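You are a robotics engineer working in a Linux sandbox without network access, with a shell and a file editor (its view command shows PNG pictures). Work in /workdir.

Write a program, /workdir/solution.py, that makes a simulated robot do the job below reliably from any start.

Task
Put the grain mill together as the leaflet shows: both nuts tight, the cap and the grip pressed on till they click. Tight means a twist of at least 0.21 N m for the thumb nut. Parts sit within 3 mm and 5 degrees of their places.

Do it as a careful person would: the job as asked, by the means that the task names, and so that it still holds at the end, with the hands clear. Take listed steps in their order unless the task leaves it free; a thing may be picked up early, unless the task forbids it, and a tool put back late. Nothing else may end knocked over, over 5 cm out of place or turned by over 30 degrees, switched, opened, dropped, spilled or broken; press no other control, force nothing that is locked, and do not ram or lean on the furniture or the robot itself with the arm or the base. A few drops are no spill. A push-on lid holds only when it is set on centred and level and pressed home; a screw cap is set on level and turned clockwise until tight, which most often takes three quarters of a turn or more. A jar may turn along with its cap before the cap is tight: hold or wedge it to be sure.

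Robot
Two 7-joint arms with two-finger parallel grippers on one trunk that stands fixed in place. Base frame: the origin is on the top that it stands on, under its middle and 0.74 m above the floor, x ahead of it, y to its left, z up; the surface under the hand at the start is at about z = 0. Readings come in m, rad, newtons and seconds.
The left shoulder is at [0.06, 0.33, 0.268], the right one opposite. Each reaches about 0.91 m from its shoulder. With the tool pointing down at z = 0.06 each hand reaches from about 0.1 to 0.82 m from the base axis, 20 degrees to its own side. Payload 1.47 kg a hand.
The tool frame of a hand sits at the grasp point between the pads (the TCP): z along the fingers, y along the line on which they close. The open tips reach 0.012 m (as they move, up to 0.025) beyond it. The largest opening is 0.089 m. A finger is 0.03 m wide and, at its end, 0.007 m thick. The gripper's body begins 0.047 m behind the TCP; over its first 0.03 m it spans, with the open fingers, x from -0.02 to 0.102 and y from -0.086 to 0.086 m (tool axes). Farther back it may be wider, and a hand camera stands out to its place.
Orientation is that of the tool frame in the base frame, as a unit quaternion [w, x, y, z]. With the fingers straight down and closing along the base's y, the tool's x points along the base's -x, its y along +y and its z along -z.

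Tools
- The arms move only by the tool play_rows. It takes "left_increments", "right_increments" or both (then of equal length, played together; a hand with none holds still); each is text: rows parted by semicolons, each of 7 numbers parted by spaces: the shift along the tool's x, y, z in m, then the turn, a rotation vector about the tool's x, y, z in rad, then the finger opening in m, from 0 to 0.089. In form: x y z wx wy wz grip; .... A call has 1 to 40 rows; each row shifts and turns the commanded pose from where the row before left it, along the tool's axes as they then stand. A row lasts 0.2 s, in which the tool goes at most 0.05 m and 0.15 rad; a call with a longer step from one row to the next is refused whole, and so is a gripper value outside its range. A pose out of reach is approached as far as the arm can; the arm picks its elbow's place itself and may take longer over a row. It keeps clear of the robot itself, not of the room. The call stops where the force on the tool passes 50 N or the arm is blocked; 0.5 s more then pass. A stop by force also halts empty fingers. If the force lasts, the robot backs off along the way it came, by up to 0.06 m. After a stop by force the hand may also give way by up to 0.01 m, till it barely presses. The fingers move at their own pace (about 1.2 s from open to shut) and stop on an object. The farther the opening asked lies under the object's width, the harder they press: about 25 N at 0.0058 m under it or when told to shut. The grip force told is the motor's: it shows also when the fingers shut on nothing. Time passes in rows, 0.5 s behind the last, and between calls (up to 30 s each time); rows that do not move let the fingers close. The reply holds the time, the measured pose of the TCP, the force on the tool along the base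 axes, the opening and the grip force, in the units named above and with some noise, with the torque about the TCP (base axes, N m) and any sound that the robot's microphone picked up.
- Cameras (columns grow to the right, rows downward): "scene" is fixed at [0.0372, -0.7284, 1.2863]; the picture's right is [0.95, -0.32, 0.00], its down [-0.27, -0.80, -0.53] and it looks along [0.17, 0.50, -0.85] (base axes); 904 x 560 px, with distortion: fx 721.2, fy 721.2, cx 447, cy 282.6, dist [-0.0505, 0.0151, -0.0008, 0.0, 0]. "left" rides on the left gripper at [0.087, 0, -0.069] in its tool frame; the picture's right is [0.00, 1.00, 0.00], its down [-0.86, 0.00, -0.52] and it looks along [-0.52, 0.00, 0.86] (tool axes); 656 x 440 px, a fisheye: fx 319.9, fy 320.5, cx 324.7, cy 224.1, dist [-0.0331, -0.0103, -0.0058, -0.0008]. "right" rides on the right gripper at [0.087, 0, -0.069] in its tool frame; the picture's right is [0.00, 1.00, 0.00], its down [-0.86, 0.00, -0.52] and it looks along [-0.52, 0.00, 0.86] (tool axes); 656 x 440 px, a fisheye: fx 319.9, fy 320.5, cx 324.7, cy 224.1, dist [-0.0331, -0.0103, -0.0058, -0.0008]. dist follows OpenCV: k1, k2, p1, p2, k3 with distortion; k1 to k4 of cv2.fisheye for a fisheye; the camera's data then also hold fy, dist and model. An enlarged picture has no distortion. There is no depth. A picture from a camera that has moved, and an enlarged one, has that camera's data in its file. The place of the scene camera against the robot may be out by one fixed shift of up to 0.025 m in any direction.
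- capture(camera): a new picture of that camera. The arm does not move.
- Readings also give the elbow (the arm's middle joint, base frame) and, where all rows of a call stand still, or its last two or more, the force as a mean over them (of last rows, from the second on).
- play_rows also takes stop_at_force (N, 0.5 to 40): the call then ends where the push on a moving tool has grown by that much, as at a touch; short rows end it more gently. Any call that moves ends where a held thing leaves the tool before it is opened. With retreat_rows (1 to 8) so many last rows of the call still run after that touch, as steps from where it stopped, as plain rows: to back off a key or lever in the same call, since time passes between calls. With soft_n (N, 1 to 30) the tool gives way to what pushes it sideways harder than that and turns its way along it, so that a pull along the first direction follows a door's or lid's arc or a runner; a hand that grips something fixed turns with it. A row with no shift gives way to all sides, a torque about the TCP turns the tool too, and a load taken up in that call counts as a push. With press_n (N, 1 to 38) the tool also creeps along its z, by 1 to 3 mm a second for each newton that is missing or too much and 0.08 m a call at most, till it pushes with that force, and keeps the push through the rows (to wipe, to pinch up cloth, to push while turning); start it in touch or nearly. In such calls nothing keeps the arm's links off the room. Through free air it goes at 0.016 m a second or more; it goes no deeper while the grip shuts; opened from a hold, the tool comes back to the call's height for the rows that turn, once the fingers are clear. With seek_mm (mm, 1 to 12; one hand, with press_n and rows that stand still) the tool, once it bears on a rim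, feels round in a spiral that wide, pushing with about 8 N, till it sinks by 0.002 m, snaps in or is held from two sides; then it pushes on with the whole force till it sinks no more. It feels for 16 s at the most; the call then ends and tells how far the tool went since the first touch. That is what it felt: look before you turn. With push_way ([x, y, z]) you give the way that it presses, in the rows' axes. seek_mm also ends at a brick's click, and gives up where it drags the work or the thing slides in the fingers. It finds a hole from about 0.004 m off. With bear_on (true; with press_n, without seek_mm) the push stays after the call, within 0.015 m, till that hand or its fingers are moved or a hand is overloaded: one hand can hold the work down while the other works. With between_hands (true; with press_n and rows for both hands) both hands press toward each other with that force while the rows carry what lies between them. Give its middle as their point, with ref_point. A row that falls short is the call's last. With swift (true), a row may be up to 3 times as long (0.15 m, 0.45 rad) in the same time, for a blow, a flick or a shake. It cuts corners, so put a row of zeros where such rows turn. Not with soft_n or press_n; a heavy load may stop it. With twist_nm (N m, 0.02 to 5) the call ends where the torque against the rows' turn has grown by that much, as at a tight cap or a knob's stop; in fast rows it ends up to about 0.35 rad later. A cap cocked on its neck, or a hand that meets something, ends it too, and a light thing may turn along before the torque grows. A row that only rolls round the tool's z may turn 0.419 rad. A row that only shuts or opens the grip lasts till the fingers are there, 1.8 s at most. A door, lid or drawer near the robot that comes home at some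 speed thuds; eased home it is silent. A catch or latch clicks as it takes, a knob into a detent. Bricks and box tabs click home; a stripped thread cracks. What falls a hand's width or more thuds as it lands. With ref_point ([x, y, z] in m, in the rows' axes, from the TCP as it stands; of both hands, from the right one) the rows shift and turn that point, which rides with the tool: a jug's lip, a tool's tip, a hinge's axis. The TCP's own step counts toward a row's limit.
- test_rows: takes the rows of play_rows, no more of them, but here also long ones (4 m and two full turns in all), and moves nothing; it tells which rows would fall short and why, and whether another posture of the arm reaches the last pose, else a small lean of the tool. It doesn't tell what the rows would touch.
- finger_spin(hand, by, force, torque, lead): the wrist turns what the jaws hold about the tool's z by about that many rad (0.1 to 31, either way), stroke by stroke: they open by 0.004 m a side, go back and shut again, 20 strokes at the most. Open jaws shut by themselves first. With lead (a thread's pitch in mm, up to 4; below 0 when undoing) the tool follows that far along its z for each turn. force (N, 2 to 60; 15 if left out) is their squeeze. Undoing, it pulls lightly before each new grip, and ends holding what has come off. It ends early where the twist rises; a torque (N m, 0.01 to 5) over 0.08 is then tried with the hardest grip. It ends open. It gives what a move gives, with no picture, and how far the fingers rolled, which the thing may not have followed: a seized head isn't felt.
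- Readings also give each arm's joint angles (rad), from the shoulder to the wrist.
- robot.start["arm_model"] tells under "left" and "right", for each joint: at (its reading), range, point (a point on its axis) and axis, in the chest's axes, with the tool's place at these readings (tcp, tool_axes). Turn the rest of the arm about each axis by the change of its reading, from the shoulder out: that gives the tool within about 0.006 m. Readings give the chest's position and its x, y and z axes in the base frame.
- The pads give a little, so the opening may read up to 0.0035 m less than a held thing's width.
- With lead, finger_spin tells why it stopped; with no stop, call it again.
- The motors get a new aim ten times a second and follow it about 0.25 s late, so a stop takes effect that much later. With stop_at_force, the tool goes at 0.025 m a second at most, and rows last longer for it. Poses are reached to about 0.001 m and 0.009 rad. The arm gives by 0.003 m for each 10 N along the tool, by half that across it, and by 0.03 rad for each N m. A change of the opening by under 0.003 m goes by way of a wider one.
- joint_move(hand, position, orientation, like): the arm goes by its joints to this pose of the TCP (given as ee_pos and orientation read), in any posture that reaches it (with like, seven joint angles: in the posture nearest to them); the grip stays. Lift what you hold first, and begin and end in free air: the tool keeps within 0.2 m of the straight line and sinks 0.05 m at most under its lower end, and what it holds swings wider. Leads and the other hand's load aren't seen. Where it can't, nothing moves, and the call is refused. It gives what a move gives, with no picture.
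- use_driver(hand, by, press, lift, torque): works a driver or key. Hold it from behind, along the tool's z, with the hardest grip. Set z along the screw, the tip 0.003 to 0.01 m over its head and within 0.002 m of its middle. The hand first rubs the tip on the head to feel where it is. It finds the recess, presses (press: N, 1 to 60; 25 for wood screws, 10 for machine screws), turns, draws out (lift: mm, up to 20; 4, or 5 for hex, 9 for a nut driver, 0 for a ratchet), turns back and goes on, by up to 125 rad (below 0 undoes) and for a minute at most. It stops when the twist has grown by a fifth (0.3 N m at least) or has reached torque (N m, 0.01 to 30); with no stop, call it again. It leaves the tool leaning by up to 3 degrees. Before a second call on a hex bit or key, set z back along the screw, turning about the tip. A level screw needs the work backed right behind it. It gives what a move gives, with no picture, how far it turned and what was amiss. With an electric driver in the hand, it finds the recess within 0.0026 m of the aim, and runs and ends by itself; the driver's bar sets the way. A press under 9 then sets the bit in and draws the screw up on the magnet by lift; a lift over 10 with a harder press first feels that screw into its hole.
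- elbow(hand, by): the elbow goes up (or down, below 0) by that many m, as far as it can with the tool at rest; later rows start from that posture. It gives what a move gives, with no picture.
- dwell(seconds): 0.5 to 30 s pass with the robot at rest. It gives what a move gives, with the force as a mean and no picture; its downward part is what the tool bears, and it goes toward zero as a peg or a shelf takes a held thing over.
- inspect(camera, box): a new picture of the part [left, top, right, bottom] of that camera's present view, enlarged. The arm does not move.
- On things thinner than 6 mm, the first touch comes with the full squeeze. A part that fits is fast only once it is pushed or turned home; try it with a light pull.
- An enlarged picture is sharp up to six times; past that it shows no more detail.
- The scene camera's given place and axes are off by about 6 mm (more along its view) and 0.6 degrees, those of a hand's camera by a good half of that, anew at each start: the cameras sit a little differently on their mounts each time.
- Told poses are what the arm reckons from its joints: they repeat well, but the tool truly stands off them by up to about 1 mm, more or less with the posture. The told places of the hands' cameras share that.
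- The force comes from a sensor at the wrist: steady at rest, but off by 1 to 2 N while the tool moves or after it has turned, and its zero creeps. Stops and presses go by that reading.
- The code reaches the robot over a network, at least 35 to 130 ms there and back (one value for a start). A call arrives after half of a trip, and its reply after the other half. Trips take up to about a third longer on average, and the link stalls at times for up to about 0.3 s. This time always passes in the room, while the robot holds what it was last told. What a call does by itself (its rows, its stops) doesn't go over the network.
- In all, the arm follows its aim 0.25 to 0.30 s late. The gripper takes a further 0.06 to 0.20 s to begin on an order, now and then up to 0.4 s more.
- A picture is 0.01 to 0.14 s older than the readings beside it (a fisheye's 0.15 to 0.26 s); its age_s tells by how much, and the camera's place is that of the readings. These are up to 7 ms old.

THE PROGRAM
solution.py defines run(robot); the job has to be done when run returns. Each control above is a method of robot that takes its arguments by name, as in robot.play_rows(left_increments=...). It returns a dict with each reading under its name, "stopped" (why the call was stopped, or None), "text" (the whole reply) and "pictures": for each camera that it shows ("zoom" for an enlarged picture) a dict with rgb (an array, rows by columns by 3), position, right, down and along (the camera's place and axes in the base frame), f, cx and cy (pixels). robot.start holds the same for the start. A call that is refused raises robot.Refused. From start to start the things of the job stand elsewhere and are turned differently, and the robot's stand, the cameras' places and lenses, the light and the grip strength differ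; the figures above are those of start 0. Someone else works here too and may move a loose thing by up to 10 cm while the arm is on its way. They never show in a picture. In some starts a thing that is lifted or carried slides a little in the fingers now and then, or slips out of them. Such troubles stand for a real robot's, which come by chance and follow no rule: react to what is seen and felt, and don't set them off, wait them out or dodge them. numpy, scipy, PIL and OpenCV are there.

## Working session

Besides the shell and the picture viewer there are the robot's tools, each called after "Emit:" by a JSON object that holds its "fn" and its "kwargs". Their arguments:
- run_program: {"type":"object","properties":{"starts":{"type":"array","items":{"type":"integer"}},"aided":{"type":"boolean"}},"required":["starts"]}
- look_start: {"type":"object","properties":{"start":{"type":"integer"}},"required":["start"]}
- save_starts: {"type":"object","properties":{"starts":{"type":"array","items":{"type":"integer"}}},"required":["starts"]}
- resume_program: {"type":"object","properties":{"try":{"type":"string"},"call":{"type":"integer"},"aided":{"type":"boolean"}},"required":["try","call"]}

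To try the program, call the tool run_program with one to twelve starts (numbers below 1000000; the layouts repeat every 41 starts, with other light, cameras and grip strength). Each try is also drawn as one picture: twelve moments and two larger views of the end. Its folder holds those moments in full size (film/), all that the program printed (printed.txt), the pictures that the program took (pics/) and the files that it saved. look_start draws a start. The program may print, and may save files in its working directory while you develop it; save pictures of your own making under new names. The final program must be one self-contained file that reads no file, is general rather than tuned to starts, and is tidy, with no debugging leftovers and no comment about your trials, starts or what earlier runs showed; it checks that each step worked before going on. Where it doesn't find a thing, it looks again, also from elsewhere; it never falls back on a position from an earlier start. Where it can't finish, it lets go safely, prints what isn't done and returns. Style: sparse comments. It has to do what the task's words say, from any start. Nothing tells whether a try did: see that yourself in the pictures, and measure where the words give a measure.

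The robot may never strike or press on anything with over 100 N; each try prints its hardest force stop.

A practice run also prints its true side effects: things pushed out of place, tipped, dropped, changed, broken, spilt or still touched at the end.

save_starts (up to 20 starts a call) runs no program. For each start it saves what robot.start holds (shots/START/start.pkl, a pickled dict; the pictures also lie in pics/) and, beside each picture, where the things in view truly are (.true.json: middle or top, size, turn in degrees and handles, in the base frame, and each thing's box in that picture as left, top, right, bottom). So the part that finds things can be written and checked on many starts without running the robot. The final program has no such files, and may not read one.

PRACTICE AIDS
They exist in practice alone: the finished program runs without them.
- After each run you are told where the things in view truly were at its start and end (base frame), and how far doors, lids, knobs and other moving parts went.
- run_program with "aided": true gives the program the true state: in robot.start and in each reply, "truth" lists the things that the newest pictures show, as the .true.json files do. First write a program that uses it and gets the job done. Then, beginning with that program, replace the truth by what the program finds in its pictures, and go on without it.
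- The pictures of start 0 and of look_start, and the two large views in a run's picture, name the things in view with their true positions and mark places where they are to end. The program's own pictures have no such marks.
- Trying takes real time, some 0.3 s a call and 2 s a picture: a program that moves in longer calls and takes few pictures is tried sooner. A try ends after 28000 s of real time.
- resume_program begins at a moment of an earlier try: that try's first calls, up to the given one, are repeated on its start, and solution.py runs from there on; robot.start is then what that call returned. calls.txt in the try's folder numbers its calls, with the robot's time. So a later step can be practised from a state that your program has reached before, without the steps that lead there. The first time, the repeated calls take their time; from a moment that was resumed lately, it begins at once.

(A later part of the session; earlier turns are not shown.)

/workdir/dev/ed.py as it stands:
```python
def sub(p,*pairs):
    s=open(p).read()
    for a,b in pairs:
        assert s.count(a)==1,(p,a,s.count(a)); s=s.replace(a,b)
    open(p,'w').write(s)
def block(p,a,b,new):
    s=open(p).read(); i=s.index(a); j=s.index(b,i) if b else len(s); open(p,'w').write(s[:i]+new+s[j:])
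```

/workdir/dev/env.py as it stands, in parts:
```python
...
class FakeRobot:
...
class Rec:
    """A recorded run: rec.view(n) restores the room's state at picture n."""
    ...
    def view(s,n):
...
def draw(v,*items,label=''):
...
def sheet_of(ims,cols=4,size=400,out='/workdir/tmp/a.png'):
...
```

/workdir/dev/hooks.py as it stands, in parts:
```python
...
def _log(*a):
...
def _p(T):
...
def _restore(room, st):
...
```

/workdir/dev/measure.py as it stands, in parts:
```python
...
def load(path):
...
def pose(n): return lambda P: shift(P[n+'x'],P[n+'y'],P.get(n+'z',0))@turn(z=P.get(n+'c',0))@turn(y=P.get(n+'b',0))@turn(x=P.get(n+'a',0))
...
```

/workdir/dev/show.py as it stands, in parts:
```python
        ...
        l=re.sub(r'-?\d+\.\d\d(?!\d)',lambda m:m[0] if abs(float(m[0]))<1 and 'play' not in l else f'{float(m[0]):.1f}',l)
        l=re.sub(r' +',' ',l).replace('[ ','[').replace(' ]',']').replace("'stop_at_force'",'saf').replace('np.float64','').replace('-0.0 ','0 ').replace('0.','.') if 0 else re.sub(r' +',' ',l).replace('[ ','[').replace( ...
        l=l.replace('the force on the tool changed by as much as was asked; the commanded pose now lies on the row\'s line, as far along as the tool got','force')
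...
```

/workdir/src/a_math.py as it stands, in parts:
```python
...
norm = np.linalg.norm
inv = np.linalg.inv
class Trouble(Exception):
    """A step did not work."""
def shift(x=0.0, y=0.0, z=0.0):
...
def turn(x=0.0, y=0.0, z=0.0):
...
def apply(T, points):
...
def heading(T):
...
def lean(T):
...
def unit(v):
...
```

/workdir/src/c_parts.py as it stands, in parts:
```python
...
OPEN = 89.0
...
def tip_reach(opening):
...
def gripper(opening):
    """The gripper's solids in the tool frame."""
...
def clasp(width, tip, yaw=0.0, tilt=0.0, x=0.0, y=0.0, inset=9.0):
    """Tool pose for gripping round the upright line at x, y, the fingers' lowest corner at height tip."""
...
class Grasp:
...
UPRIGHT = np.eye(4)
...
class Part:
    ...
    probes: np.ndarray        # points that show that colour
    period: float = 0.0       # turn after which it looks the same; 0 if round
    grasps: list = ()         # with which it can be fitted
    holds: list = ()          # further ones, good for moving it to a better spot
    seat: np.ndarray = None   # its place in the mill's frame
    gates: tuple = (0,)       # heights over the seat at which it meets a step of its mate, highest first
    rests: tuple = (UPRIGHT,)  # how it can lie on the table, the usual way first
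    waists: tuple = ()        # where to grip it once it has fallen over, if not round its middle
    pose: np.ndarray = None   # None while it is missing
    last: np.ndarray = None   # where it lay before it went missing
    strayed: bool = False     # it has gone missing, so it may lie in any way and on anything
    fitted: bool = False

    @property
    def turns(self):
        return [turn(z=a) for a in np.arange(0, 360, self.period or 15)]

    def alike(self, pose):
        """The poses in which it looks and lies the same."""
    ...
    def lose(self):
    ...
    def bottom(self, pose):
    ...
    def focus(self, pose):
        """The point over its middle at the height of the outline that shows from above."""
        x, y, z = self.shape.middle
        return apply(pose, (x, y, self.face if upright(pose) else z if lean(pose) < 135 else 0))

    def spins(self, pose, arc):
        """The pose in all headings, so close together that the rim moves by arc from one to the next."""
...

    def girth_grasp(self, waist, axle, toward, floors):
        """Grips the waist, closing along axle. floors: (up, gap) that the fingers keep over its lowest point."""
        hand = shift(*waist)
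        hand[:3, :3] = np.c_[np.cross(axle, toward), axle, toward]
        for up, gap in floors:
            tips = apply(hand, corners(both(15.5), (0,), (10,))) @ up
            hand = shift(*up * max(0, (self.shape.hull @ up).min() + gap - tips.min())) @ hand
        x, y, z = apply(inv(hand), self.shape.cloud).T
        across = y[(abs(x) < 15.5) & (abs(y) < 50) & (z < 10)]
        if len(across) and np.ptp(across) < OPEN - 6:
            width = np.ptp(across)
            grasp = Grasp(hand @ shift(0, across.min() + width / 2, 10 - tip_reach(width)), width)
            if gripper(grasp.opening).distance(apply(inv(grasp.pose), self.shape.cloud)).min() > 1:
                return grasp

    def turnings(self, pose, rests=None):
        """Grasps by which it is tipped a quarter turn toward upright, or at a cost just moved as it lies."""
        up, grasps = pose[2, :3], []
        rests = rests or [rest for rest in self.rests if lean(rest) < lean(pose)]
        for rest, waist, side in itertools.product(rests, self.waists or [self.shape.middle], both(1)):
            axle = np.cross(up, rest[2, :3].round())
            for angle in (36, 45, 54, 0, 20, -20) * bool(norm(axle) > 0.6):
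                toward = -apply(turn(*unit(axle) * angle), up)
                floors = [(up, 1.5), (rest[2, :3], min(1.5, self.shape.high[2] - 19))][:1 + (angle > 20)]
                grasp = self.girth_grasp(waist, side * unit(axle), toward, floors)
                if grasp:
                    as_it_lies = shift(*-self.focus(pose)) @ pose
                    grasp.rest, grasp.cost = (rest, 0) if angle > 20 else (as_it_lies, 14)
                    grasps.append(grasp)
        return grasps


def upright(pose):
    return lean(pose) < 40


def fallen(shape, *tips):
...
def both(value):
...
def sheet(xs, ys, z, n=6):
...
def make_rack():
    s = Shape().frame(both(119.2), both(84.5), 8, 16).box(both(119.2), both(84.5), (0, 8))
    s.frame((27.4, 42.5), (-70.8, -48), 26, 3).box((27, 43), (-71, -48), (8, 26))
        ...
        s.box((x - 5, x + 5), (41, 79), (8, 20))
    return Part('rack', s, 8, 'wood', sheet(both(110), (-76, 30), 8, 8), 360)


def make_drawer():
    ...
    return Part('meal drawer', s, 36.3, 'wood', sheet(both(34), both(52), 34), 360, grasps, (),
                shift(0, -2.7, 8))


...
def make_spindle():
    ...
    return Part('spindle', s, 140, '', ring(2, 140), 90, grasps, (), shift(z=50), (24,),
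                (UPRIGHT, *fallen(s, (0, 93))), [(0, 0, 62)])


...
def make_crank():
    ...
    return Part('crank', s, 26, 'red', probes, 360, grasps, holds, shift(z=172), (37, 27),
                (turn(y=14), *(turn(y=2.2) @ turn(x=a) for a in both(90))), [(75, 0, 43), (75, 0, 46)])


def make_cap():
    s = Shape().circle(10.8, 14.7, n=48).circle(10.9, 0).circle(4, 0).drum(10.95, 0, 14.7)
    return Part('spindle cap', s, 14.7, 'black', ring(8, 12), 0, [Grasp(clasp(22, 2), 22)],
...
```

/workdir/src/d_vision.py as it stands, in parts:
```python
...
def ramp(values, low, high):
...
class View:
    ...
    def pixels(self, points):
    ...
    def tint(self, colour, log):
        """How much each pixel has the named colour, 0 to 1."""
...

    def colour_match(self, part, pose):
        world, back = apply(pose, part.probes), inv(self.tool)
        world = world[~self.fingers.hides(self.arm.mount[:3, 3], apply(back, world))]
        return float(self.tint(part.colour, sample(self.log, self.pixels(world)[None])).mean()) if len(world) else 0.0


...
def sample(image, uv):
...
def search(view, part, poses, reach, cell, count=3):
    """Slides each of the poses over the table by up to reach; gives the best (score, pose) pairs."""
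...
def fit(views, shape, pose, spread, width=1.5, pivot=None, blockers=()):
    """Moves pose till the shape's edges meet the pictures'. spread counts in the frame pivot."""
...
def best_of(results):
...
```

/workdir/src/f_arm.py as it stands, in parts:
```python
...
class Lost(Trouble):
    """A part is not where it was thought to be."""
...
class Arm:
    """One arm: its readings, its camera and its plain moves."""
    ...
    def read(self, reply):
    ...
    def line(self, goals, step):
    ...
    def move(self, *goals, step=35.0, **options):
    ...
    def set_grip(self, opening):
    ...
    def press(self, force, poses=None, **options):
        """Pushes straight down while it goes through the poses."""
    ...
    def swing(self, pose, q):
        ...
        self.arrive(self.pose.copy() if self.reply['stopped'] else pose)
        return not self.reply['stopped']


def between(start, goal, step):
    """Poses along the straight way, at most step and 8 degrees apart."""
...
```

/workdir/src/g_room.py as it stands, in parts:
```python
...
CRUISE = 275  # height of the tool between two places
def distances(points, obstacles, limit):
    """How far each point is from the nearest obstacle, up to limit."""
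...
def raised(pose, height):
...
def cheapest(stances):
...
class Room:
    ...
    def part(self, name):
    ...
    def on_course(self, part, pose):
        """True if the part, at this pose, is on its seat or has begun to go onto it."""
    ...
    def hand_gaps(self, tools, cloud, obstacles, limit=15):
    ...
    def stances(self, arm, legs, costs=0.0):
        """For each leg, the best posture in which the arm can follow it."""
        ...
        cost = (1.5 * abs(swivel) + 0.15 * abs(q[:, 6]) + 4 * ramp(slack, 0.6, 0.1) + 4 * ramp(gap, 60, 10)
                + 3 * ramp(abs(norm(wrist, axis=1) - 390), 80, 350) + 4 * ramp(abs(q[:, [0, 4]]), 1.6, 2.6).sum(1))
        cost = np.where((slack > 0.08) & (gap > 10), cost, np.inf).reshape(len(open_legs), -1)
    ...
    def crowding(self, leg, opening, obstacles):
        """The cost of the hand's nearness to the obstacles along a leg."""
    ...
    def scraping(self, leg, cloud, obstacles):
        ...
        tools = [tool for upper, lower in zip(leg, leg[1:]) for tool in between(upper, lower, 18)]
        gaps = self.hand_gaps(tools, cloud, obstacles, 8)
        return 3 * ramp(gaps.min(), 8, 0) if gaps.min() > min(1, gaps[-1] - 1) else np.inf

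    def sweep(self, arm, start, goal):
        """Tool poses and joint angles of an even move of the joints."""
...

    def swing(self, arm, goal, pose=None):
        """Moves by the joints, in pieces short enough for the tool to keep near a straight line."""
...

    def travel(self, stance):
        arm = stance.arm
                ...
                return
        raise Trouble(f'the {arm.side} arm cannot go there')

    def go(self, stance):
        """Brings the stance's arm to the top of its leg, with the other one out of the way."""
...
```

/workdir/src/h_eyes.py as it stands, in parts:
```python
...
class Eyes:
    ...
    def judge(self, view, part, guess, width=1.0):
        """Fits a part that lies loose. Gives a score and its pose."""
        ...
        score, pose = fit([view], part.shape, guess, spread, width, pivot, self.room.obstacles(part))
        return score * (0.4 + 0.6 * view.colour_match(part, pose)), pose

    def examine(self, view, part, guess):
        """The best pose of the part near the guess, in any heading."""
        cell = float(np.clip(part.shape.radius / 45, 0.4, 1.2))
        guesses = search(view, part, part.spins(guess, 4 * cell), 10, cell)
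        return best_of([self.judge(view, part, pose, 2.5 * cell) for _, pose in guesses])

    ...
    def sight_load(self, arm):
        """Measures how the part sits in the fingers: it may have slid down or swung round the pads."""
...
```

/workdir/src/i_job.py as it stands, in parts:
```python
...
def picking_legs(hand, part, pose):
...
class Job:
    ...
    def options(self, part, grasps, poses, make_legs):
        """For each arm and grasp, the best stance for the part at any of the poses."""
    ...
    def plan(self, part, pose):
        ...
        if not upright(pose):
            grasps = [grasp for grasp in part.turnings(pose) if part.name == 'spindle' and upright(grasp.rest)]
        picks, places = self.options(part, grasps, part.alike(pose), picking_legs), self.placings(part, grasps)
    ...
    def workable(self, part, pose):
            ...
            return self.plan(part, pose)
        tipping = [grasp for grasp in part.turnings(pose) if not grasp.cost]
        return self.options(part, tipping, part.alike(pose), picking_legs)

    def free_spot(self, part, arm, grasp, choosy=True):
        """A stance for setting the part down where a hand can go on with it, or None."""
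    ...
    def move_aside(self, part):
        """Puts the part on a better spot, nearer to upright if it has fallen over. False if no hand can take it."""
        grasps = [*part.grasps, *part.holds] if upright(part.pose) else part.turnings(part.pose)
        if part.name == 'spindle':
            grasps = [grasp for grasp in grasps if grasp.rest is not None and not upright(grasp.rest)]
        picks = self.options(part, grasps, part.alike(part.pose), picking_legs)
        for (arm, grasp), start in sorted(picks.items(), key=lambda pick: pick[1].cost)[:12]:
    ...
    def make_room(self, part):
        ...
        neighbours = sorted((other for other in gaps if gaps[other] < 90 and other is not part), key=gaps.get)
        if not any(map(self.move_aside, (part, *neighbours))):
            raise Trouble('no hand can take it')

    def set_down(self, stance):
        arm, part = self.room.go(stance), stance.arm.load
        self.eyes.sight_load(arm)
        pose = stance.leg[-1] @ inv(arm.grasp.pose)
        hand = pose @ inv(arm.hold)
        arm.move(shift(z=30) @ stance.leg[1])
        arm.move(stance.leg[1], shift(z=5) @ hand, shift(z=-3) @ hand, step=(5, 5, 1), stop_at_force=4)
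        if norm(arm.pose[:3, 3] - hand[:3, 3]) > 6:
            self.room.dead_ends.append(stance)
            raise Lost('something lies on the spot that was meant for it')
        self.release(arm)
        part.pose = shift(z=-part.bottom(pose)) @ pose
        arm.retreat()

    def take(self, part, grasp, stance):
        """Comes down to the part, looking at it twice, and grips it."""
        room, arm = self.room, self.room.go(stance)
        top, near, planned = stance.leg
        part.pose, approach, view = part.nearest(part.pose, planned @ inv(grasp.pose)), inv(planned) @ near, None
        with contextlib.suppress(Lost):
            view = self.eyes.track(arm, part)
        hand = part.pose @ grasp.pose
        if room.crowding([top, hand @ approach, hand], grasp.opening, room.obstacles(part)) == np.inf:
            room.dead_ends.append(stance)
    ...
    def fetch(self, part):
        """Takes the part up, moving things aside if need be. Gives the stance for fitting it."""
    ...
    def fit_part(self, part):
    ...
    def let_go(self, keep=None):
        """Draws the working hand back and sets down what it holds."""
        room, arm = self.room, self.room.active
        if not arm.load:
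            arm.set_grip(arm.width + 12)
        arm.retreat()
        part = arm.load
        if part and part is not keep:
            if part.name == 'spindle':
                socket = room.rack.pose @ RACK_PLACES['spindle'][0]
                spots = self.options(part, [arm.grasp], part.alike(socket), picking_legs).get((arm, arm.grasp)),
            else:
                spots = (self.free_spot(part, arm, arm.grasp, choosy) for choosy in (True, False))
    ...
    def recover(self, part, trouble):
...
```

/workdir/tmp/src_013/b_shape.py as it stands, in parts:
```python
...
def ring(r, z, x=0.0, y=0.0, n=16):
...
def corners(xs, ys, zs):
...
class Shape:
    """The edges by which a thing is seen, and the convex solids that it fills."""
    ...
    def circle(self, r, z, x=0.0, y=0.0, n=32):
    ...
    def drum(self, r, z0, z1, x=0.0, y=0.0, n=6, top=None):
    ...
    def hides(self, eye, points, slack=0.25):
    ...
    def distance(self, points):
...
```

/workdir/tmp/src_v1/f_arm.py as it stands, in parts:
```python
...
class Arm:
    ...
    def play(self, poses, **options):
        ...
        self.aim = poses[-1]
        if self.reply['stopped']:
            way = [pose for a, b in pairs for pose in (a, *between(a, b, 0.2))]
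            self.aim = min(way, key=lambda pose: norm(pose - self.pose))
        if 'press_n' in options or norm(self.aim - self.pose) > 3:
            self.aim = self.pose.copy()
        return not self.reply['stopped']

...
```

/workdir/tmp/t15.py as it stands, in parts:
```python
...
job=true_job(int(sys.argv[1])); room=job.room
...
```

Emit:
{"fn": "resume_program", "kwargs": {"try": "016_start3", "call": 120}}

```text
start 3: the program ran to its end; ended at 237 s after 18 calls; force stops 0; side effects: mill drawer is still touched; picture: runs/018_start3/film.png
truly, at the start (base frame, m): meal drawer middle [0.446, 0.221, 0.019], turned 86.0 degrees; bearing bush middle [0.303, 0.044, 0.012], turned 172.0 degrees; bed stone middle [0.227, 0.307, 0.009], turned -75.0 degrees; spindle middle [0.244, -0.135, 0.09], turned -92.0 degrees; runner stone middle [-0.003, 0.422, 0.01], turned -67.0 degrees; feed worm middle [-0.045, 0.227, 0.011], turned -178.0 degrees; stone case middle [0.199, 0.452, 0.027], turned -82.0 degrees; grain hopper middle [0.499, 0.41, 0.023], turned -8.0 degrees; bridge bar middle [0.301, -0.222, 0.026], turned -92.0 degrees; pillar middle [0.241, -0.219, 0.053], turned -92.0 degrees; pillar middle [0.238, -0.294, 0.053], turned -92.0 degrees; crank middle [0.359, -0.29, 0.015], turned 85.0 degrees; thumb nut middle [0.023, -0.125, 0.008], turned -121.0 degrees; thumb nut middle [0.098, -0.116, 0.008], turned -179.0 degrees; spindle cap middle [0.11, -0.193, 0.008], turned 59.0 degrees; crank grip middle [0.238, -0.049, 0.025], turned 121.0 degrees
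truly, at the end (base frame, m): meal drawer middle [0.371, 0.526, 0.269], turned -20.0 degrees; bearing bush middle [0.303, 0.044, 0.012], turned 172.0 degrees; bed stone middle [0.227, 0.307, 0.009], turned -75.0 degrees; spindle middle [0.244, -0.135, 0.09], turned -92.0 degrees; runner stone middle [-0.003, 0.422, 0.01], turned -67.0 degrees; feed worm middle [-0.045, 0.227, 0.011], turned -178.0 degrees; stone case middle [0.199, 0.452, 0.027], turned -82.0 degrees; grain hopper middle [0.499, 0.41, 0.023], turned -8.0 degrees; bridge bar middle [0.301, -0.222, 0.026], turned -92.0 degrees; pillar middle [0.241, -0.219, 0.053], turned -92.0 degrees; pillar middle [0.238, -0.294, 0.053], turned -92.0 degrees; crank middle [0.359, -0.29, 0.015], turned 85.0 degrees; thumb nut middle [0.023, -0.125, 0.008], turned -121.0 degrees; thumb nut middle [0.098, -0.116, 0.008], turned -179.0 degrees; spindle cap middle [0.11, -0.193, 0.008], turned 59.0 degrees; crank grip middle [0.238, -0.049, 0.025], turned 121.0 degrees
[-1.51  0.32  1.85  1.91 -0.33  1.33 -2.79] [-0.48 -0.3  -0.    2.15  0.    1.29  0.74] [405.39 511.42 296.12]
[]
32 [405. 511. 296.] 180 [-0.48 -0.3  -0.    2.15  0.    1.29  0.74] [20. 40. 33.] True
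[-0.48 -0.3   0.    2.15  0.    1.29  0.74] back False
16 [477. 396. 222.] 166 [-1.    0.01  0.93  2.03 -0.16  1.31 -1.03] [20. 40. 33.] True
[-0.79  0.01  0.72  2.03 -0.16  1.31 -1.03] back False
8 [502. 320. 230.] 170 [-1.26  0.17  1.39  1.97 -0.24  1.32 -1.91] [20. 40. 34.] True
[-1.23  0.15  1.36  1.96 -0.23  1.32 -1.92] back True
4 [510. 284. 256.] 174 [-1.39  0.24  1.62  1.94 -0.28  1.33 -2.35] [20. 40. 43.] True
[-1.36  0.23  1.59  1.93 -0.27  1.33 -2.37] back True
1 [514. 259. 286.] 179 [-1.48  0.3   1.8   1.91 -0.31  1.33 -2.68] [20. 40. 57.] True
[-1.44  0.34  1.78  1.91 -0.36  1.35 -2.65] back True
4 True [510. 284. 256.] [34. 40. 43.] | 8 True [502. 320. 230.] [36. 40. 34.] | 12 True [490. 358. 219.] [40. 40. 35.] | 16 True [477. 396. 222.] [40. 40. 44.] | 20 True [462. 430. 235.] [40. 40. 63.] | 24 True [445. 461. 255.] [40. 40. 75.] | 28 True [426. 488. 276.] [40. 40. 75.] | 32 True [405. 511. 296.] [40. 40. 75.] |
```

```bash
cd /workdir && python dev/see.py 700 2 016_start9 690p 702
```

```text
(no output)
```

View /workdir/tmp/a.png

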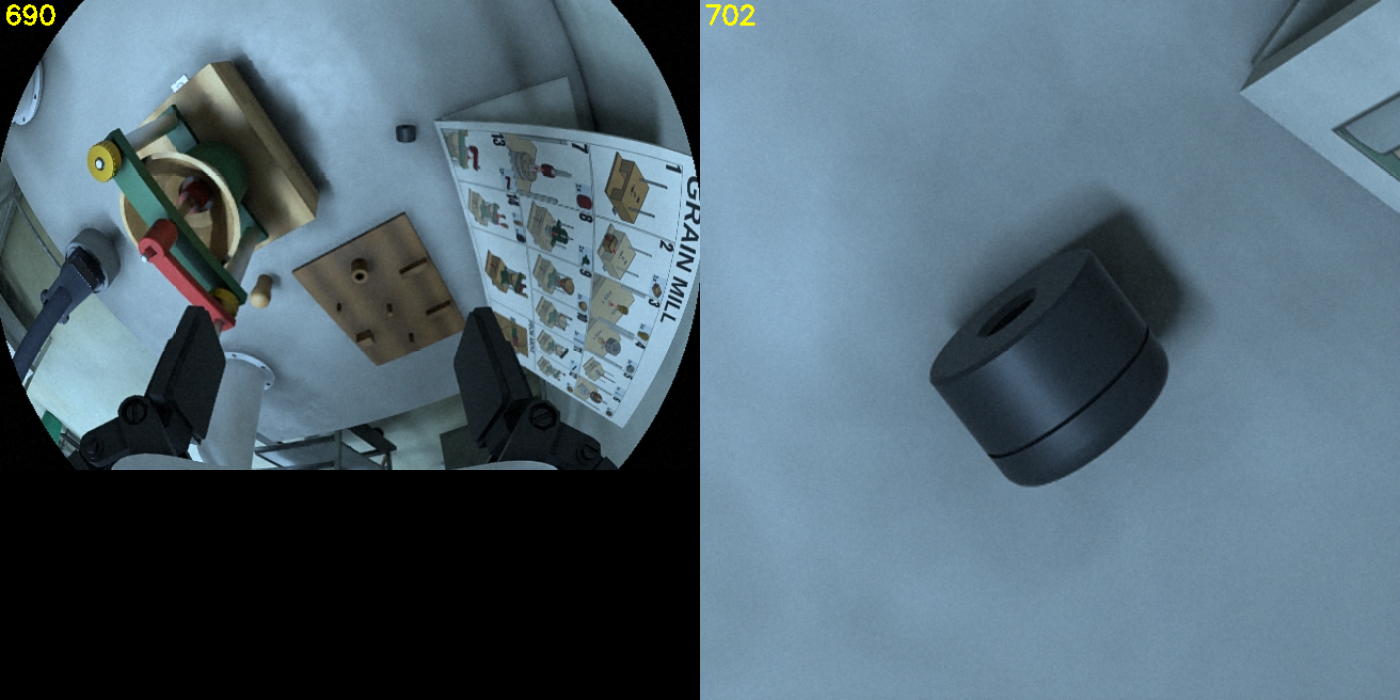

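```bash
cd /workdir && python - <<'E'
exec(open('dev/ed.py').read())
block('src/c_parts.py',"    def turnings(self, pose, rests=None):","def upright(pose):",'''    def turnings(self, pose):
        """Grasps by which it is tipped a quarter turn toward upright."""
        up, grasps = pose[2, :3], []
        rests = [rest for rest in self.rests if 40 < lean(pose) - lean(rest) < 140]
        for rest, waist, side in itertools.product(rests, self.waists or [self.shape.middle], both(1)):
            axle = unit(np.cross(up, rest[2, :3].round()))
            floors = [(up, 1.5), (rest[2, :3], min(1.5, self.shape.high[2] - 19))]
            for angle in (36, 45, 54):
                grasps += self.girth_grasps(waist, side * axle, -apply(turn(*axle * angle), up), floors, 0, rest)
        return grasps

    def shiftings(self, pose):
        """Grasps by which it is moved as it lies."""
        up, grasps, rest = pose[2, :3], [], shift(*-self.focus(pose)) @ pose
        axles = [unit(axle) for axle in np.cross(up, np.eye(3)) if norm(axle) > 0.7]
        for axle, waist, side in itertools.product(axles, self.waists or [self.shape.middle], both(1)):
            for angle, back in itertools.product((1, -1, 20, -20, 40, -40, 56, -56), (0, 10)):
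                point = waist + back * np.sign(angle) * np.cross(axle, up)
                toward = -apply(turn(*axle * angle), up)
                grasps += self.girth_grasps(point, side * axle, toward, [(up, 1.5)], 14 + back / 5, rest)
        return grasps


''')
block('src/c_parts.py',"    def girth_grasp(self","    def turnings(",'''    def girth_grasps(self, waist, axle, toward, floors, cost, rest):
        """The grasp that closes along axle, if it fits. floors: (up, gap) that the fingers keep over the table."""
        hand = shift(*waist)
        hand[:3, :3] = np.c_[np.cross(axle, toward), axle, toward]
        for up, gap in floors:
            tips = apply(hand, corners(both(15.5), (0,), (10,))) @ up
            hand = shift(*up * max(0, (self.shape.hull @ up).min() + gap - tips.min())) @ hand
        x, y, z = apply(inv(hand), self.shape.cloud).T
        across = y[(abs(x) < 15.5) & (abs(y) < 50) & (z < 10)]
        width = np.ptp(across) if len(across) else 0
        if not 5 < width < OPEN - 6:
            return []
        grasp = Grasp(hand @ shift(0, across.min() + width / 2, 10 - tip_reach(width)), width, cost, rest)
        return [grasp] * bool(gripper(grasp.opening).distance(apply(inv(grasp.pose), self.shape.cloud)).min() > 1)

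''')
sub('src/c_parts.py',("[(75, 0, 43), (75, 0, 46)])","[(32, 0, 22), (75, 0, 43), (75, 0, 46)])"),
("    pose: np.ndarray = None   # None while","    tab: np.ndarray = None    # points that show red, where only that tells its two ends apart\n    pose: np.ndarray = None   # None while"),
("                shift(0, -2.7, 8))","                shift(0, -2.7, 8), tab=sheet(both(1.5), (-80, -63), 32, 3))"),
("(UPRIGHT, *fallen(s, (0, 93))), [(0, 0, 62)])","(UPRIGHT, *fallen(s, (0, 93))), [(0, 0, 62), (0, 0, 95)])"))
sub('src/d_vision.py',('''    def colour_match(self, part, pose):
        world, back = apply(pose, part.probes), inv(self.tool)
        world = world[~self.fingers.hides(self.arm.mount[:3, 3], apply(back, world))]
        return float(self.tint(part.colour, sample(self.log, self.pixels(world)[None])).mean()) if len(world) else 0.0
''','''    def colour_match(self, colour, points):
        points = points[~self.fingers.hides(self.arm.mount[:3, 3], apply(inv(self.tool), points))]
        return float(self.tint(colour, sample(self.log, self.pixels(points)[None])).mean()) if len(points) else 0.5
'''))
sub('src/h_eyes.py',("        return score * (0.4 + 0.6 * view.colour_match(part, pose)), pose",
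"""        if part.tab is not None:
            score *= 0.5 + 0.5 * view.colour_match('red', apply(pose, part.tab))
        return score * (0.4 + 0.6 * view.colour_match(part.colour, apply(pose, part.probes))), pose"""),
("""        guesses = search(view, part, part.spins(guess, 4 * cell), 10, cell)
        return best_of([self.judge(view, part, pose, 2.5 * cell) for _, pose in guesses])""",
"""        poses = [pose for _, pose in search(view, part, part.spins(guess, 4 * cell), 10, cell)]
        poses += [pose @ turn(z=180) for pose in poses if part.period == 360 and lean(pose) < 5]
        return best_of([self.judge(view, part, pose, 2.5 * cell) for pose in poses])"""))
sub('src/f_arm.py',("""        return not self.reply['stopped']


def between""","""        if self.reply['stopped']:
            raise Trouble(f'the {self.side} arm was held up')
        return True


def between"""))
block('src/g_room.py',"    def swing(self, arm, goal, pose=None):","    def travel(",'''    def swing(self, arm, goal, pose=None, splits=4):
        """Moves by the joints, in pieces short enough for the tool to keep near a straight line."""
        tools, q = self.sweep(arm, arm.q, goal)
        way = tools[:, :3, 3]
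        bulge = norm(way - np.linspace(way[0], way[-1], len(way)), axis=1).max()
        straight = bulge < 130 and way[:, 2].min() > way[[0, -1], 2].min() - 30
        if straight and arm.swing(tools[-1] if pose is None else pose, goal):
            return True
        halves = (q[len(q) // 2], None), (goal, pose)
        return splits > 0 and all(self.swing(arm, *half, splits - 1) for half in halves)

''')
sub('src/g_room.py',("""                return
        raise Trouble(f'the {arm.side} arm cannot go there')""","""                return
            arm.move(shift(z=30 * (arm.aim[2, 3] < 420)) @ arm.aim, stop_at_force=8)
        raise Trouble(f'the {arm.side} arm cannot go there')"""),
("""        gaps = self.hand_gaps(tools, cloud, obstacles, 8)
        return 3 * ramp(gaps.min(), 8, 0) if gaps.min() > min(1, gaps[-1] - 1) else np.inf""",
"""        gaps = self.hand_gaps(tools, cloud, obstacles, 30)
        cost = 3 * ramp(gaps.min(), 8, 0) + 3 * ramp(gaps[0], 30, 10)
        return cost if gaps.min() > min(1, gaps[-1] - 1) else np.inf"""),
("""                + 3 * ramp(abs(norm(wrist, axis=1) - 390), 80, 350) + 4 * ramp(abs(q[:, [0, 4]]), 1.6, 2.6).sum(1))""",
"""                + 3 * ramp(abs(norm(wrist, axis=1) - 390), 80, 350) + 4 * ramp(abs(q[:, :5:2]), 1.3, 2.5).sum(1))"""))
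sub('src/i_job.py',("grasps = [grasp for grasp in part.turnings(pose) if part.name == 'spindle' and upright(grasp.rest)]","grasps = part.turnings(pose) if part.name == 'spindle' else []"),
("""        tipping = [grasp for grasp in part.turnings(pose) if not grasp.cost]
        return self.options(part, tipping, part.alike(pose), picking_legs)""","""        return self.options(part, part.turnings(pose), part.alike(pose), picking_legs)"""),
("""        grasps = [*part.grasps, *part.holds] if upright(part.pose) else part.turnings(part.pose)
        if part.name == 'spindle':
            grasps = [grasp for grasp in grasps if grasp.rest is not None and not upright(grasp.rest)]
""","""        grasps = [*part.grasps, *part.holds] if upright(part.pose) else part.turnings(part.pose)
        grasps = grasps * (part.name != 'spindle') + ([] if upright(part.pose) else part.shiftings(part.pose))
"""),
('''        if not any(map(self.move_aside, (part, *neighbours))):
            raise Trouble('no hand can take it')
''','''        if not any(map(self.move_aside, (part, *neighbours))):
            self.drag(part)

    def drag(self, part):
        """Draws the part away from what it lies against, with the shut fingers on top of it."""
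        room, obstacles = self.room, self.room.obstacles(part)
        cloud, legs, costs = apply(part.pose, part.shape.cloud), [], []
        away = norm((cloud - part.focus(part.pose))[:, :2], axis=1)
        top = cloud[np.argmax(cloud[:, 2] - 0.4 * away)]
        if top[2] - part.bottom(part.pose) > 60:
            raise Trouble('no hand can take it')
        ways = sorted(ring(45, 0), key=lambda way: -distances(cloud + way / 2, obstacles, 30).mean())[:3]
        for way, yaw, tilt in itertools.product(ways, (0, 180), (0, -25, 25, -45)):
            hand = clasp(0, top[2] - 1, np.degrees(np.arctan2(way[1], way[0])) + yaw, tilt, *top[:2], inset=0)
            hand = shift(*6 * unit(way) * (not tilt)) @ hand
            legs.append([raised(hand, CRUISE), hand, shift(*way) @ hand])
            costs.append(abs(tilt) / 5 + room.crowding(legs[-1], 0, obstacles))
        stance = cheapest([stance for arm in room.arms for stance in room.stances(arm, legs, costs)])
        arm, (_, start, end) = room.go(stance), stance.leg
        arm.set_grip(0)
        arm.move(shift(z=25) @ start)
        arm.move(shift(z=-3) @ start, step=2, stop_at_force=3)
        arm.press(4, between(arm.aim, end @ inv(start) @ arm.aim, 3))
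        arm.move(shift(z=45) @ arm.aim, step=10)
        raise Lost('it lies where no hand can take it')
'''))
block('src/i_job.py',"        if part and part is not keep:","        if not arm.load:\n            arm.set_grip(OPEN)","""        if part and part is not keep:
            origins = [] if room.on_course(part, part.last) else [arm.grasp]
            back = self.options(part, origins, part.alike(part.last), picking_legs).get((arm, arm.grasp))
            self.set_down(cheapest(filter(None, [back or self.free_spot(part, arm, arm.grasp, False)])))
""")
E
cat > tmp/t17.py <<'E'
exec(open('/workdir/dev/env.py').read())
rec=Rec('016_start9'); v=rec.view(702); st=pickle.load(open(rec.d+'/state_702.pkl','rb')); P=st['things'][-2][0]
for r in (2.8,3,3.2,3.4,3.7,4):
    s=Shape().circle(10.8,14.7,n=48).circle(10.9,0).circle(r,0).drum(10.95,0,14.7)
    sc,p=fit([v],s,P,(3,3,3,5,5,5),1.5); print(r,round(sc,2),_p(p))
for rb in (10.3,10.6,10.9):
  for z in (9,9.5,10,10.5):
    s=Shape().circle(10.8,14.7,n=48).circle(rb,0).circle(3.2,0).drum(10.95,0,14.7).circle(11,z)
    sc,p=fit([v],s,P,(3,3,3,5,5,5),1.5); print(rb,z,round(sc,2),_p(p))
sheet_of([draw(v,(s,p))],1,700)
E
python tmp/t17.py
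```

```text
2.8 0.69 (496.12 -83.70 9.21 h70.7 l91.7)
3 0.7 (496.23 -83.65 9.48 h72.0 l91.7)
3.2 0.7 (496.70 -83.51 10.78 h65.5 l91.6)
3.4 0.69 (496.99 -83.37 11.54 h66.5 l91.8)
3.7 0.69 (497.01 -83.20 11.71 h67.6 l92.0)
4 0.73 (496.18 -83.45 9.31 h68.6 l91.2)
10.3 9 0.69 (496.83 -83.30 11.32 h66.9 l93.3)
10.3 9.5 0.73 (496.94 -83.30 11.57 h66.5 l93.1)
10.3 10 0.74 (496.82 -83.32 11.17 h66.4 l93.1)
10.3 10.5 0.66 (496.34 -83.48 9.36 h64.5 l91.5)
10.6 9 0.68 (496.84 -83.31 11.38 h67.1 l92.7)
10.6 9.5 0.73 (497.01 -83.33 11.89 h67.5 l92.1)
10.6 10 0.73 (496.78 -83.30 11.33 h68.3 l92.4)
10.6 10.5 0.67 (496.31 -83.42 9.74 h68.3 l92.2)
10.9 9 0.68 (496.80 -83.47 11.16 h65.8 l91.5)
10.9 9.5 0.73 (497.02 -83.40 11.85 h68.0 l91.5)
10.9 10 0.72 (496.62 -83.48 10.72 h67.6 l91.7)
10.9 10.5 0.7 (495.65 -83.73 7.57 h68.0 l91.2)
```

```bash
cd /workdir && python - <<'E'
exec(open('dev/ed.py').read())
sub('src/c_parts.py',(".circle(10.9, 0).circle(4, 0).drum(10.95, 0, 14.7)",".circle(11, 9.8).circle(10.7, 0).circle(3.2, 0).drum(10.95, 0, 14.7)"))
E
cat > tmp/stress.py <<'E'

def _experiment(job, robot):
    room = job.room
    rng = np.random.default_rng(int(abs(robot.start['left_ee_pos'][0]) * 1e4))
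    dropped, old = set(), Job.pick
    chosen = globals().get('_DROP', range(16))
    def pick(j, part, grasp, stance):
        if part in dropped or room.parts.index(part) not in chosen:
            return old(j, part, grasp, stance)
        dropped.add(part)
        j.take(part, grasp, stance)
        top, near, hand = stance.leg
        arm = stance.arm
        h = rng.uniform(70, 150)
        arm.move(arm.aim @ inv(hand) @ near, raised(near, hand[2, 3] + h), step=(8, 35))
        _log('DROP', part.name, round(h))
        part.pose = None
        part.lose()
        arm.load, arm.grip = None, min(OPEN, arm.clamp + 5)
        arm.move(top, step=25)
        raise Lost('it slipped out of the fingers')
    Job.pick = pick
    broken = False
    for part in room.parts:
        trouble = None
        for _ in range(6):
            try:
                if trouble:
                    job.recover(part, trouble)
                if part.pose is None:
                    print('NOTFOUND', part.name)
                    broken = True
                    break
                if broken:
                    _log('=====', part.name)
                    job.fetch(part)
                    _log('FETCHED', job.eyes.sight_load(room.active))
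                    job.let_go()
                else:
                    job.fit_part(part)
                break
            except Trouble as error:
                trouble = error
            except Exception as error:
                _log(_tb.format_exc())
                print('CRASH', part.name, repr(error)[:80])
                trouble = Lost('crash')
        else:
            print('GAVEUP', part.name, trouble)
            broken = True
            with contextlib.suppress(Trouble):
                job.let_go()
        if part.pose is None:
            part.pose = shift(-2000, 0, 0)
    room.go(room.rest(room.active))
    print('END', sum(p.fitted for p in room.parts))
E
export OMP_NUM_THREADS=1; (timeout 570 python tmp/t15.py 5 > tmp/o1.txt 2>&1 &) ; cat > tmp/t18.py <<'E'
exec(open('/workdir/dev/env.py').read())
def sw(self,pose,q): self.pose=self.aim=pose; self.q=q; return True
Arm.swing=sw; Arm.reaches=lambda *a: True
def pick(j,part,g,st):
    a=j.room.go(st); a.load,a.hold,a.width,a.grasp=part,inv(g.pose),g.width,g; print(f"[{part.name[-5:]} {st.arm.side[0]} w{g.width:.0f} t{180-lean(st.leg[-1]):.0f} {st.cost:.0f}")
def down(j,st):
    g=st.arm.grasp
    a=j.room.go(st); P=st.leg[-1]@inv(g.pose); print(f" ->l{lean(P):.0f} up{a.load.bottom(P):.1f}]"); a.load.pose=shift(z=-a.load.bottom(P))@P; a.load=None; a.width=OPEN
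Job.pick=pick; Job.set_down=down
rec=Rec(sys.argv[1]); job=Job(FakeRobot(0)); job.room,job.eyes=rec.room,rec.eyes; room=rec.room
_restore(room,pickle.load(open(rec.d+f'/state_{sys.argv[2]}.pkl','rb')))
part=room.parts[int(sys.argv[3])]; t=time.time()
def play(a,poses,**k): a.pose=a.aim=poses[-1]; print('play',_p(poses[-1]),k); return True
Arm.play=play
if len(sys.argv)>4: job.drag(part)
print(job.fetch(part).cost,time.time()-t)
E
python tmp/t18.py 016_start9 702 14;python tmp/t18.py 016_start9 702 14 d 2>&1 | tail -12; cat > tmp/t19.py <<'E'
exec(open('/workdir/dev/env.py').read())
import re
for run in sys.argv[1:]:
    rec=Rec(run)
    for l in open(rec.d+'/log.txt'):
        m=re.match(r'\[(\d+) .*examine (meal drawer|rack) \((\S+) (\S+) (\S+) h(\S+) l\S+ (\S+)',l)
        if m and float(m[7])>0.4:
            v=rec.view(int(m[1])); p=rec.room.parts[0] if m[2]!='rack' else rec.room.rack
            s,P=rec.eyes.examine(v,p,shift(*map(float,m.groups()[2:5]))@turn(z=float(m[6])))
            print(run,m[1],m[2],m[7],round(s,2),_p(P),round(rec.eyes.judge(v,p,P@turn(z=180))[0],2))
E
python tmp/t19.py 016_start{1,2,3,4,6,9}; cat tmp/o1.txt
```

```text
play (489.42 -81.25 275.00 h-56.3 l180.0) {}
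play (489.42 -81.25 67.67 h-56.3 l180.0) {}
play (489.42 -81.25 39.67 h-56.3 l180.0) {'stop_at_force': 3}
play (464.42 -43.84 39.67 h-56.3 l180.0) {'press_n': 4, 'push_way': [-0.0, -0.0, 1.0]}
play (464.42 -43.84 84.67 h-56.3 l180.0) {}
play (489.42 -81.25 275.00 h-56.3 l180.0) {}
play (489.42 -81.25 67.67 h-56.3 l180.0) {}
play (489.42 -81.25 39.67 h-56.3 l180.0) {'stop_at_force': 3}
play (464.42 -43.84 39.67 h-56.3 l180.0) {'press_n': 4, 'push_way': [-0.0, -0.0, 1.0]}
play (464.42 -43.84 84.67 h-56.3 l180.0) {}
Traceback (most recent call last):
  File "/workdir/tmp/t18.py", line 15, in <module>
    if len(sys.argv)>4: job.drag(part)
                        ~~~~~~~~^^^^^^
  File "/workdir/src/i_job.py", line 132, in drag
    raise Lost('it lies where no hand can take it')
Lost: it lies where no hand can take it
016_start1 44 rack 0.67 0.67 (258.47 -276.47 0.80 h-79.4 l0.0) 0.61
016_start1 74 meal drawer 0.81 0.81 (259.68 247.94 0.23 h112.6 l0.1) 0.34
016_start1 122 meal drawer 0.78 0.78 (200.93 240.39 0.78 h112.2 l0.9) 0.35
016_start1 123 meal drawer 0.71 0.78 (200.95 240.37 0.92 h112.2 l0.8) 0.35
016_start1 124 meal drawer 0.45 0.22 (261.38 102.13 61.38 h90.1 l1.0) 0.22
016_start1 125 meal drawer 0.44 0.23 (261.40 102.14 61.33 h90.2 l1.0) 0.23
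016_start1 131 meal drawer 0.83 0.84 (201.21 240.90 0.59 h112.1 l0.1) 0.38
016_start2 37 rack 0.67 0.68 (422.15 -388.89 -0.13 h-84.1 l0.0) 0.59
016_start2 58 meal drawer 0.75 0.75 (489.71 -28.88 0.56 h-178.9 l0.1) 0.33
016_start3 41 rack 0.69 0.69 (242.44 -219.50 1.52 h-92.0 l0.1) 0.61
016_start3 90 meal drawer 0.84 0.84 (433.79 223.14 0.40 h85.6 l0.1) 0.39
016_start3 107 meal drawer 0.71 0.71 (497.97 216.17 1.47 h85.6 l0.4) 0.32
016_start3 108 meal drawer 0.63 0.71 (497.89 216.19 1.55 h85.6 l0.4) 0.32
016_start3 109 meal drawer 0.43 0.21 (248.06 153.82 61.75 h-89.8 l0.7) 0.2
016_start3 112 meal drawer 0.74 0.75 (498.21 216.00 1.26 h85.6 l0.7) 0.33
016_start4 34 rack 0.81 0.81 (430.51 -274.40 0.80 h-72.5 l0.0) 0.73
016_start4 63 meal drawer 0.74 0.74 (582.33 140.47 0.36 h138.2 l0.0) 0.35
016_start4 122 meal drawer 0.70 0.7 (581.00 140.00 0.64 h138.2 l0.0) 0.31
016_start6 36 rack 0.85 0.85 (304.58 -379.74 -0.44 h-92.1 l0.0) 0.75
016_start6 68 meal drawer 0.49 0.37 (381.71 88.87 0.34 h-140.9 l0.0) 0.25
016_start6 75 meal drawer 0.51 0.47 (373.63 98.04 1.34 h-141.0 l0.1) 0.28
016_start6 122 meal drawer 0.62 0.6 (370.62 101.75 0.57 h-141.0 l0.1) 0.31
016_start9 39 rack 0.59 0.59 (369.53 -301.13 0.33 h-88.2 l0.0) 0.54
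016_start9 77 meal drawer 0.74 0.74 (557.65 149.74 0.44 h-73.0 l0.1) 0.33
bearing bush 1 [459. 247.] [ bush l w21 t1 14 ->l90 up-0.0][ bush l w21 t45 6 ->l0 up-0.0][ bush l w22 t0 1 ok 8 7Traceback (most recent call last):
  File "/workdir/tmp/t18.py", line 16, in <module>
    print(job.fetch(part).cost,time.time()-t)
          ~~~~~~~~~^^^^^^
  File "/workdir/src/i_job.py", line 381, in fetch
    self.make_room(part)
    ~~~~~~~~~~~~~~^^^^^^
  File "/workdir/src/i_job.py", line 109, in make_room
    self.drag(part)
    ~~~~~~~~~^^^^^^
  File "/workdir/src/i_job.py", line 132, in drag
    raise Lost('it lies where no hand can take it')
Lost: it lies where no hand can take it
```

```bash
cd /workdir && python - <<'E'
exec(open('dev/ed.py').read())
sub('src/c_parts.py',("    tab: np.ndarray = None    # points that show red, where only that tells its two ends apart","    mark: tuple = None        # a further colour and its points, where only that tells its two ends apart"),
("tab=sheet(both(1.5), (-80, -63), 32, 3))","mark=('red', sheet(both(1.5), (-80, -63), 32, 3)))"),
("sheet(both(110), (-76, 30), 8, 8), 360)","sheet(both(110), (-76, 30), 8, 8), 360,\n                mark=('green', sheet(both(60), (54, 66), 31, 4)))"),
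("        x, y, z = self.shape.middle\n","        x, y, z = self.shape.cloud.mean(0) * (self.period == 360, self.period == 360, 1)\n"))
sub('src/h_eyes.py',("""        if part.tab is not None:
            score *= 0.5 + 0.5 * view.colour_match('red', apply(pose, part.tab))""","""        if part.mark:
            score *= 0.5 + 0.5 * view.colour_match(part.mark[0], apply(pose, part.mark[1]))"""))
E
export OMP_NUM_THREADS=1; python tmp/t19.py 016_start{1,2,3,4,6,9} | grep -E 'rack|start6'; sed -e '/^def play/,$d' tmp/t18.py > tmp/t20.py; cat >> tmp/t20.py <<'E'
gs=part.turnings(part.pose)+part.shiftings(part.pose)
print(part.bottom(part.pose), room.fixtures[-1][1][:3,3])
for g in gs:
    h=part.pose@g.pose
    print(round(g.width,1),g.cost,round(180-lean(h)),round(heading(h)),apply(h,gripper(g.opening).hull)[:,2].min().round(1),[round(room.crowding(l,g.opening,room.obstacles(part)),1) for l in picking_legs(h,part,part.pose)],end=' | ')
E
python tmp/t20.py 016_start9 702 14 | sed 's/np.float64//g' | cut -c1-1500; cat tmp/o1.txt
```

```text
016_start1 44 rack 0.67 0.67 (258.48 -276.47 0.80 h-79.4 l0.0) 0.3
016_start2 37 rack 0.67 0.59 (424.12 -388.56 0.16 h-84.1 l0.0) 0.27
016_start3 41 rack 0.69 0.65 (242.43 -219.60 1.38 h-92.0 l0.1) 0.31
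016_start4 34 rack 0.81 0.81 (430.51 -274.40 0.80 h-72.5 l0.0) 0.37
016_start6 36 rack 0.85 0.85 (304.58 -379.74 -0.44 h-92.1 l0.0) 0.37
016_start6 68 meal drawer 0.49 0.37 (381.72 88.87 0.36 h-140.9 l0.0) 0.25
016_start6 75 meal drawer 0.51 0.47 (373.63 98.04 1.34 h-141.0 l0.1) 0.28
016_start6 122 meal drawer 0.62 0.6 (370.62 101.75 0.57 h-141.0 l0.1) 0.31
016_start9 39 rack 0.59 0.59 (369.53 -301.12 0.33 h-88.2 l0.0) 0.27
-1.7610696441014664 [ 509.16 -322.94    0.  ]
21.5 0 36 -112 -0.0 [inf, inf] | 21.5 0 45 -112 -0.1 [inf, inf] | 21.5 0 54 -112 -12.8 [inf, inf] | 21.5 0 36 68 -0.0 [inf, inf] | 21.5 0 45 68 -0.1 [inf, inf] | 21.5 0 54 68 -0.1 [inf, inf] | 15.0 14.0 1 -22 -0.2 [inf] | 15.0 16.0 1 -22 -0.2 [inf] | 15.0 14.0 1 -22 -0.2 [inf] | 15.0 16.0 1 -22 -0.2 [inf] | 15.0 14.0 20 -22 -0.2 [inf, inf] | 14.9 16.0 20 -22 -0.2 [inf, inf] | 15.0 14.0 20 -22 -0.2 [inf, inf] | 14.9 16.0 20 -22 -0.2 [inf, inf] | 14.9 14.0 40 -22 -0.2 [inf, inf] | 14.9 16.0 40 -22 -0.2 [inf, inf] | 14.9 14.0 40 -22 -0.2 [inf, inf] | 14.9 16.0 40 -22 -0.2 [inf, inf] | 15.0 14.0 56 -22 -16.9 [inf, inf] | 15.0 16.0 56 -22 -16.9 [inf, inf] | 15.0 14.0 56 -22 -0.2 [inf, inf] | 15.0 16.0 56 -22 -0.2 [inf, inf] | 15.0 14.0 1 158 -0.2 [inf] | 15.0 16.0 1 158 -0.2 [inf] | 15.0 14.0 1 158 -0.2 [inf] | 15.0 16.0 1 158 -0.2 [inf] | 15.0 14.0 20 158 -0.2 [inf, inf] | 14.9 16.0 20 158 -0.2 [inf, inf] | 15.0 14.0 20 158 -0.2 [inf, inf] | 14.9 16.0 20 158 -0.2 [inf, inf] | 14.9 14.0 40 158 -0.2 [inf, inf] | 14.9 16.0 40 158 -0.2 [inf, inf] | 14.9 14.0 40 158 -0.2 [inf, inf] | 14.9 16.0 40 158 -0.2 [inf, inf] | 15.0 14.0 56 158 -0.2 [inf, inf] | 15.0 16.0 56 158 -0.2 [inf, inf] | 15.0 14.0 56 158 -16.9 [inf, inf] | 15.0 16.0 56 158 -16.9 [inf, inf] | 21.5 14.0 1 -112 0.2 [inf] | 21.5 16.0 1 -112 0.2 [inf] |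 21.5 14.0 1 -112 0.2 [inf] | 21.5 16.0 1 -112 0.2 [inf] | 21.5 14.0 20 -112 0.1 [inf, inf] | 21.5 16.0 20 -112 0.1 [inf, inf] | 21.5 14.0 20 -112 0.1 [inf, inf] | 21.5 16.0 
bearing bush 1 [459. 247.] [ bush l w21 t1 14 ->l90 up-0.0][ bush l w21 t45 6 ->l0 up-0.0][ bush l w22 t0 1 ok 8 7
bearing bush 2 [ 256. -357.] [ bush r w18 t45 1 ->l90 up0.0][ bush r w21 t36 12 ->l0 up-0.0][ bush r w22 t0 0 ok 8 93
bed stone 1 [511. 123.] [stone l w58 t1 14 ->l90 up-0.0][stone l w58 t1 14 ->l90 up-0.0][stone l w58 t36 2 ->l0 up0.4][stone l w58 t0 1 ok 5 13
```

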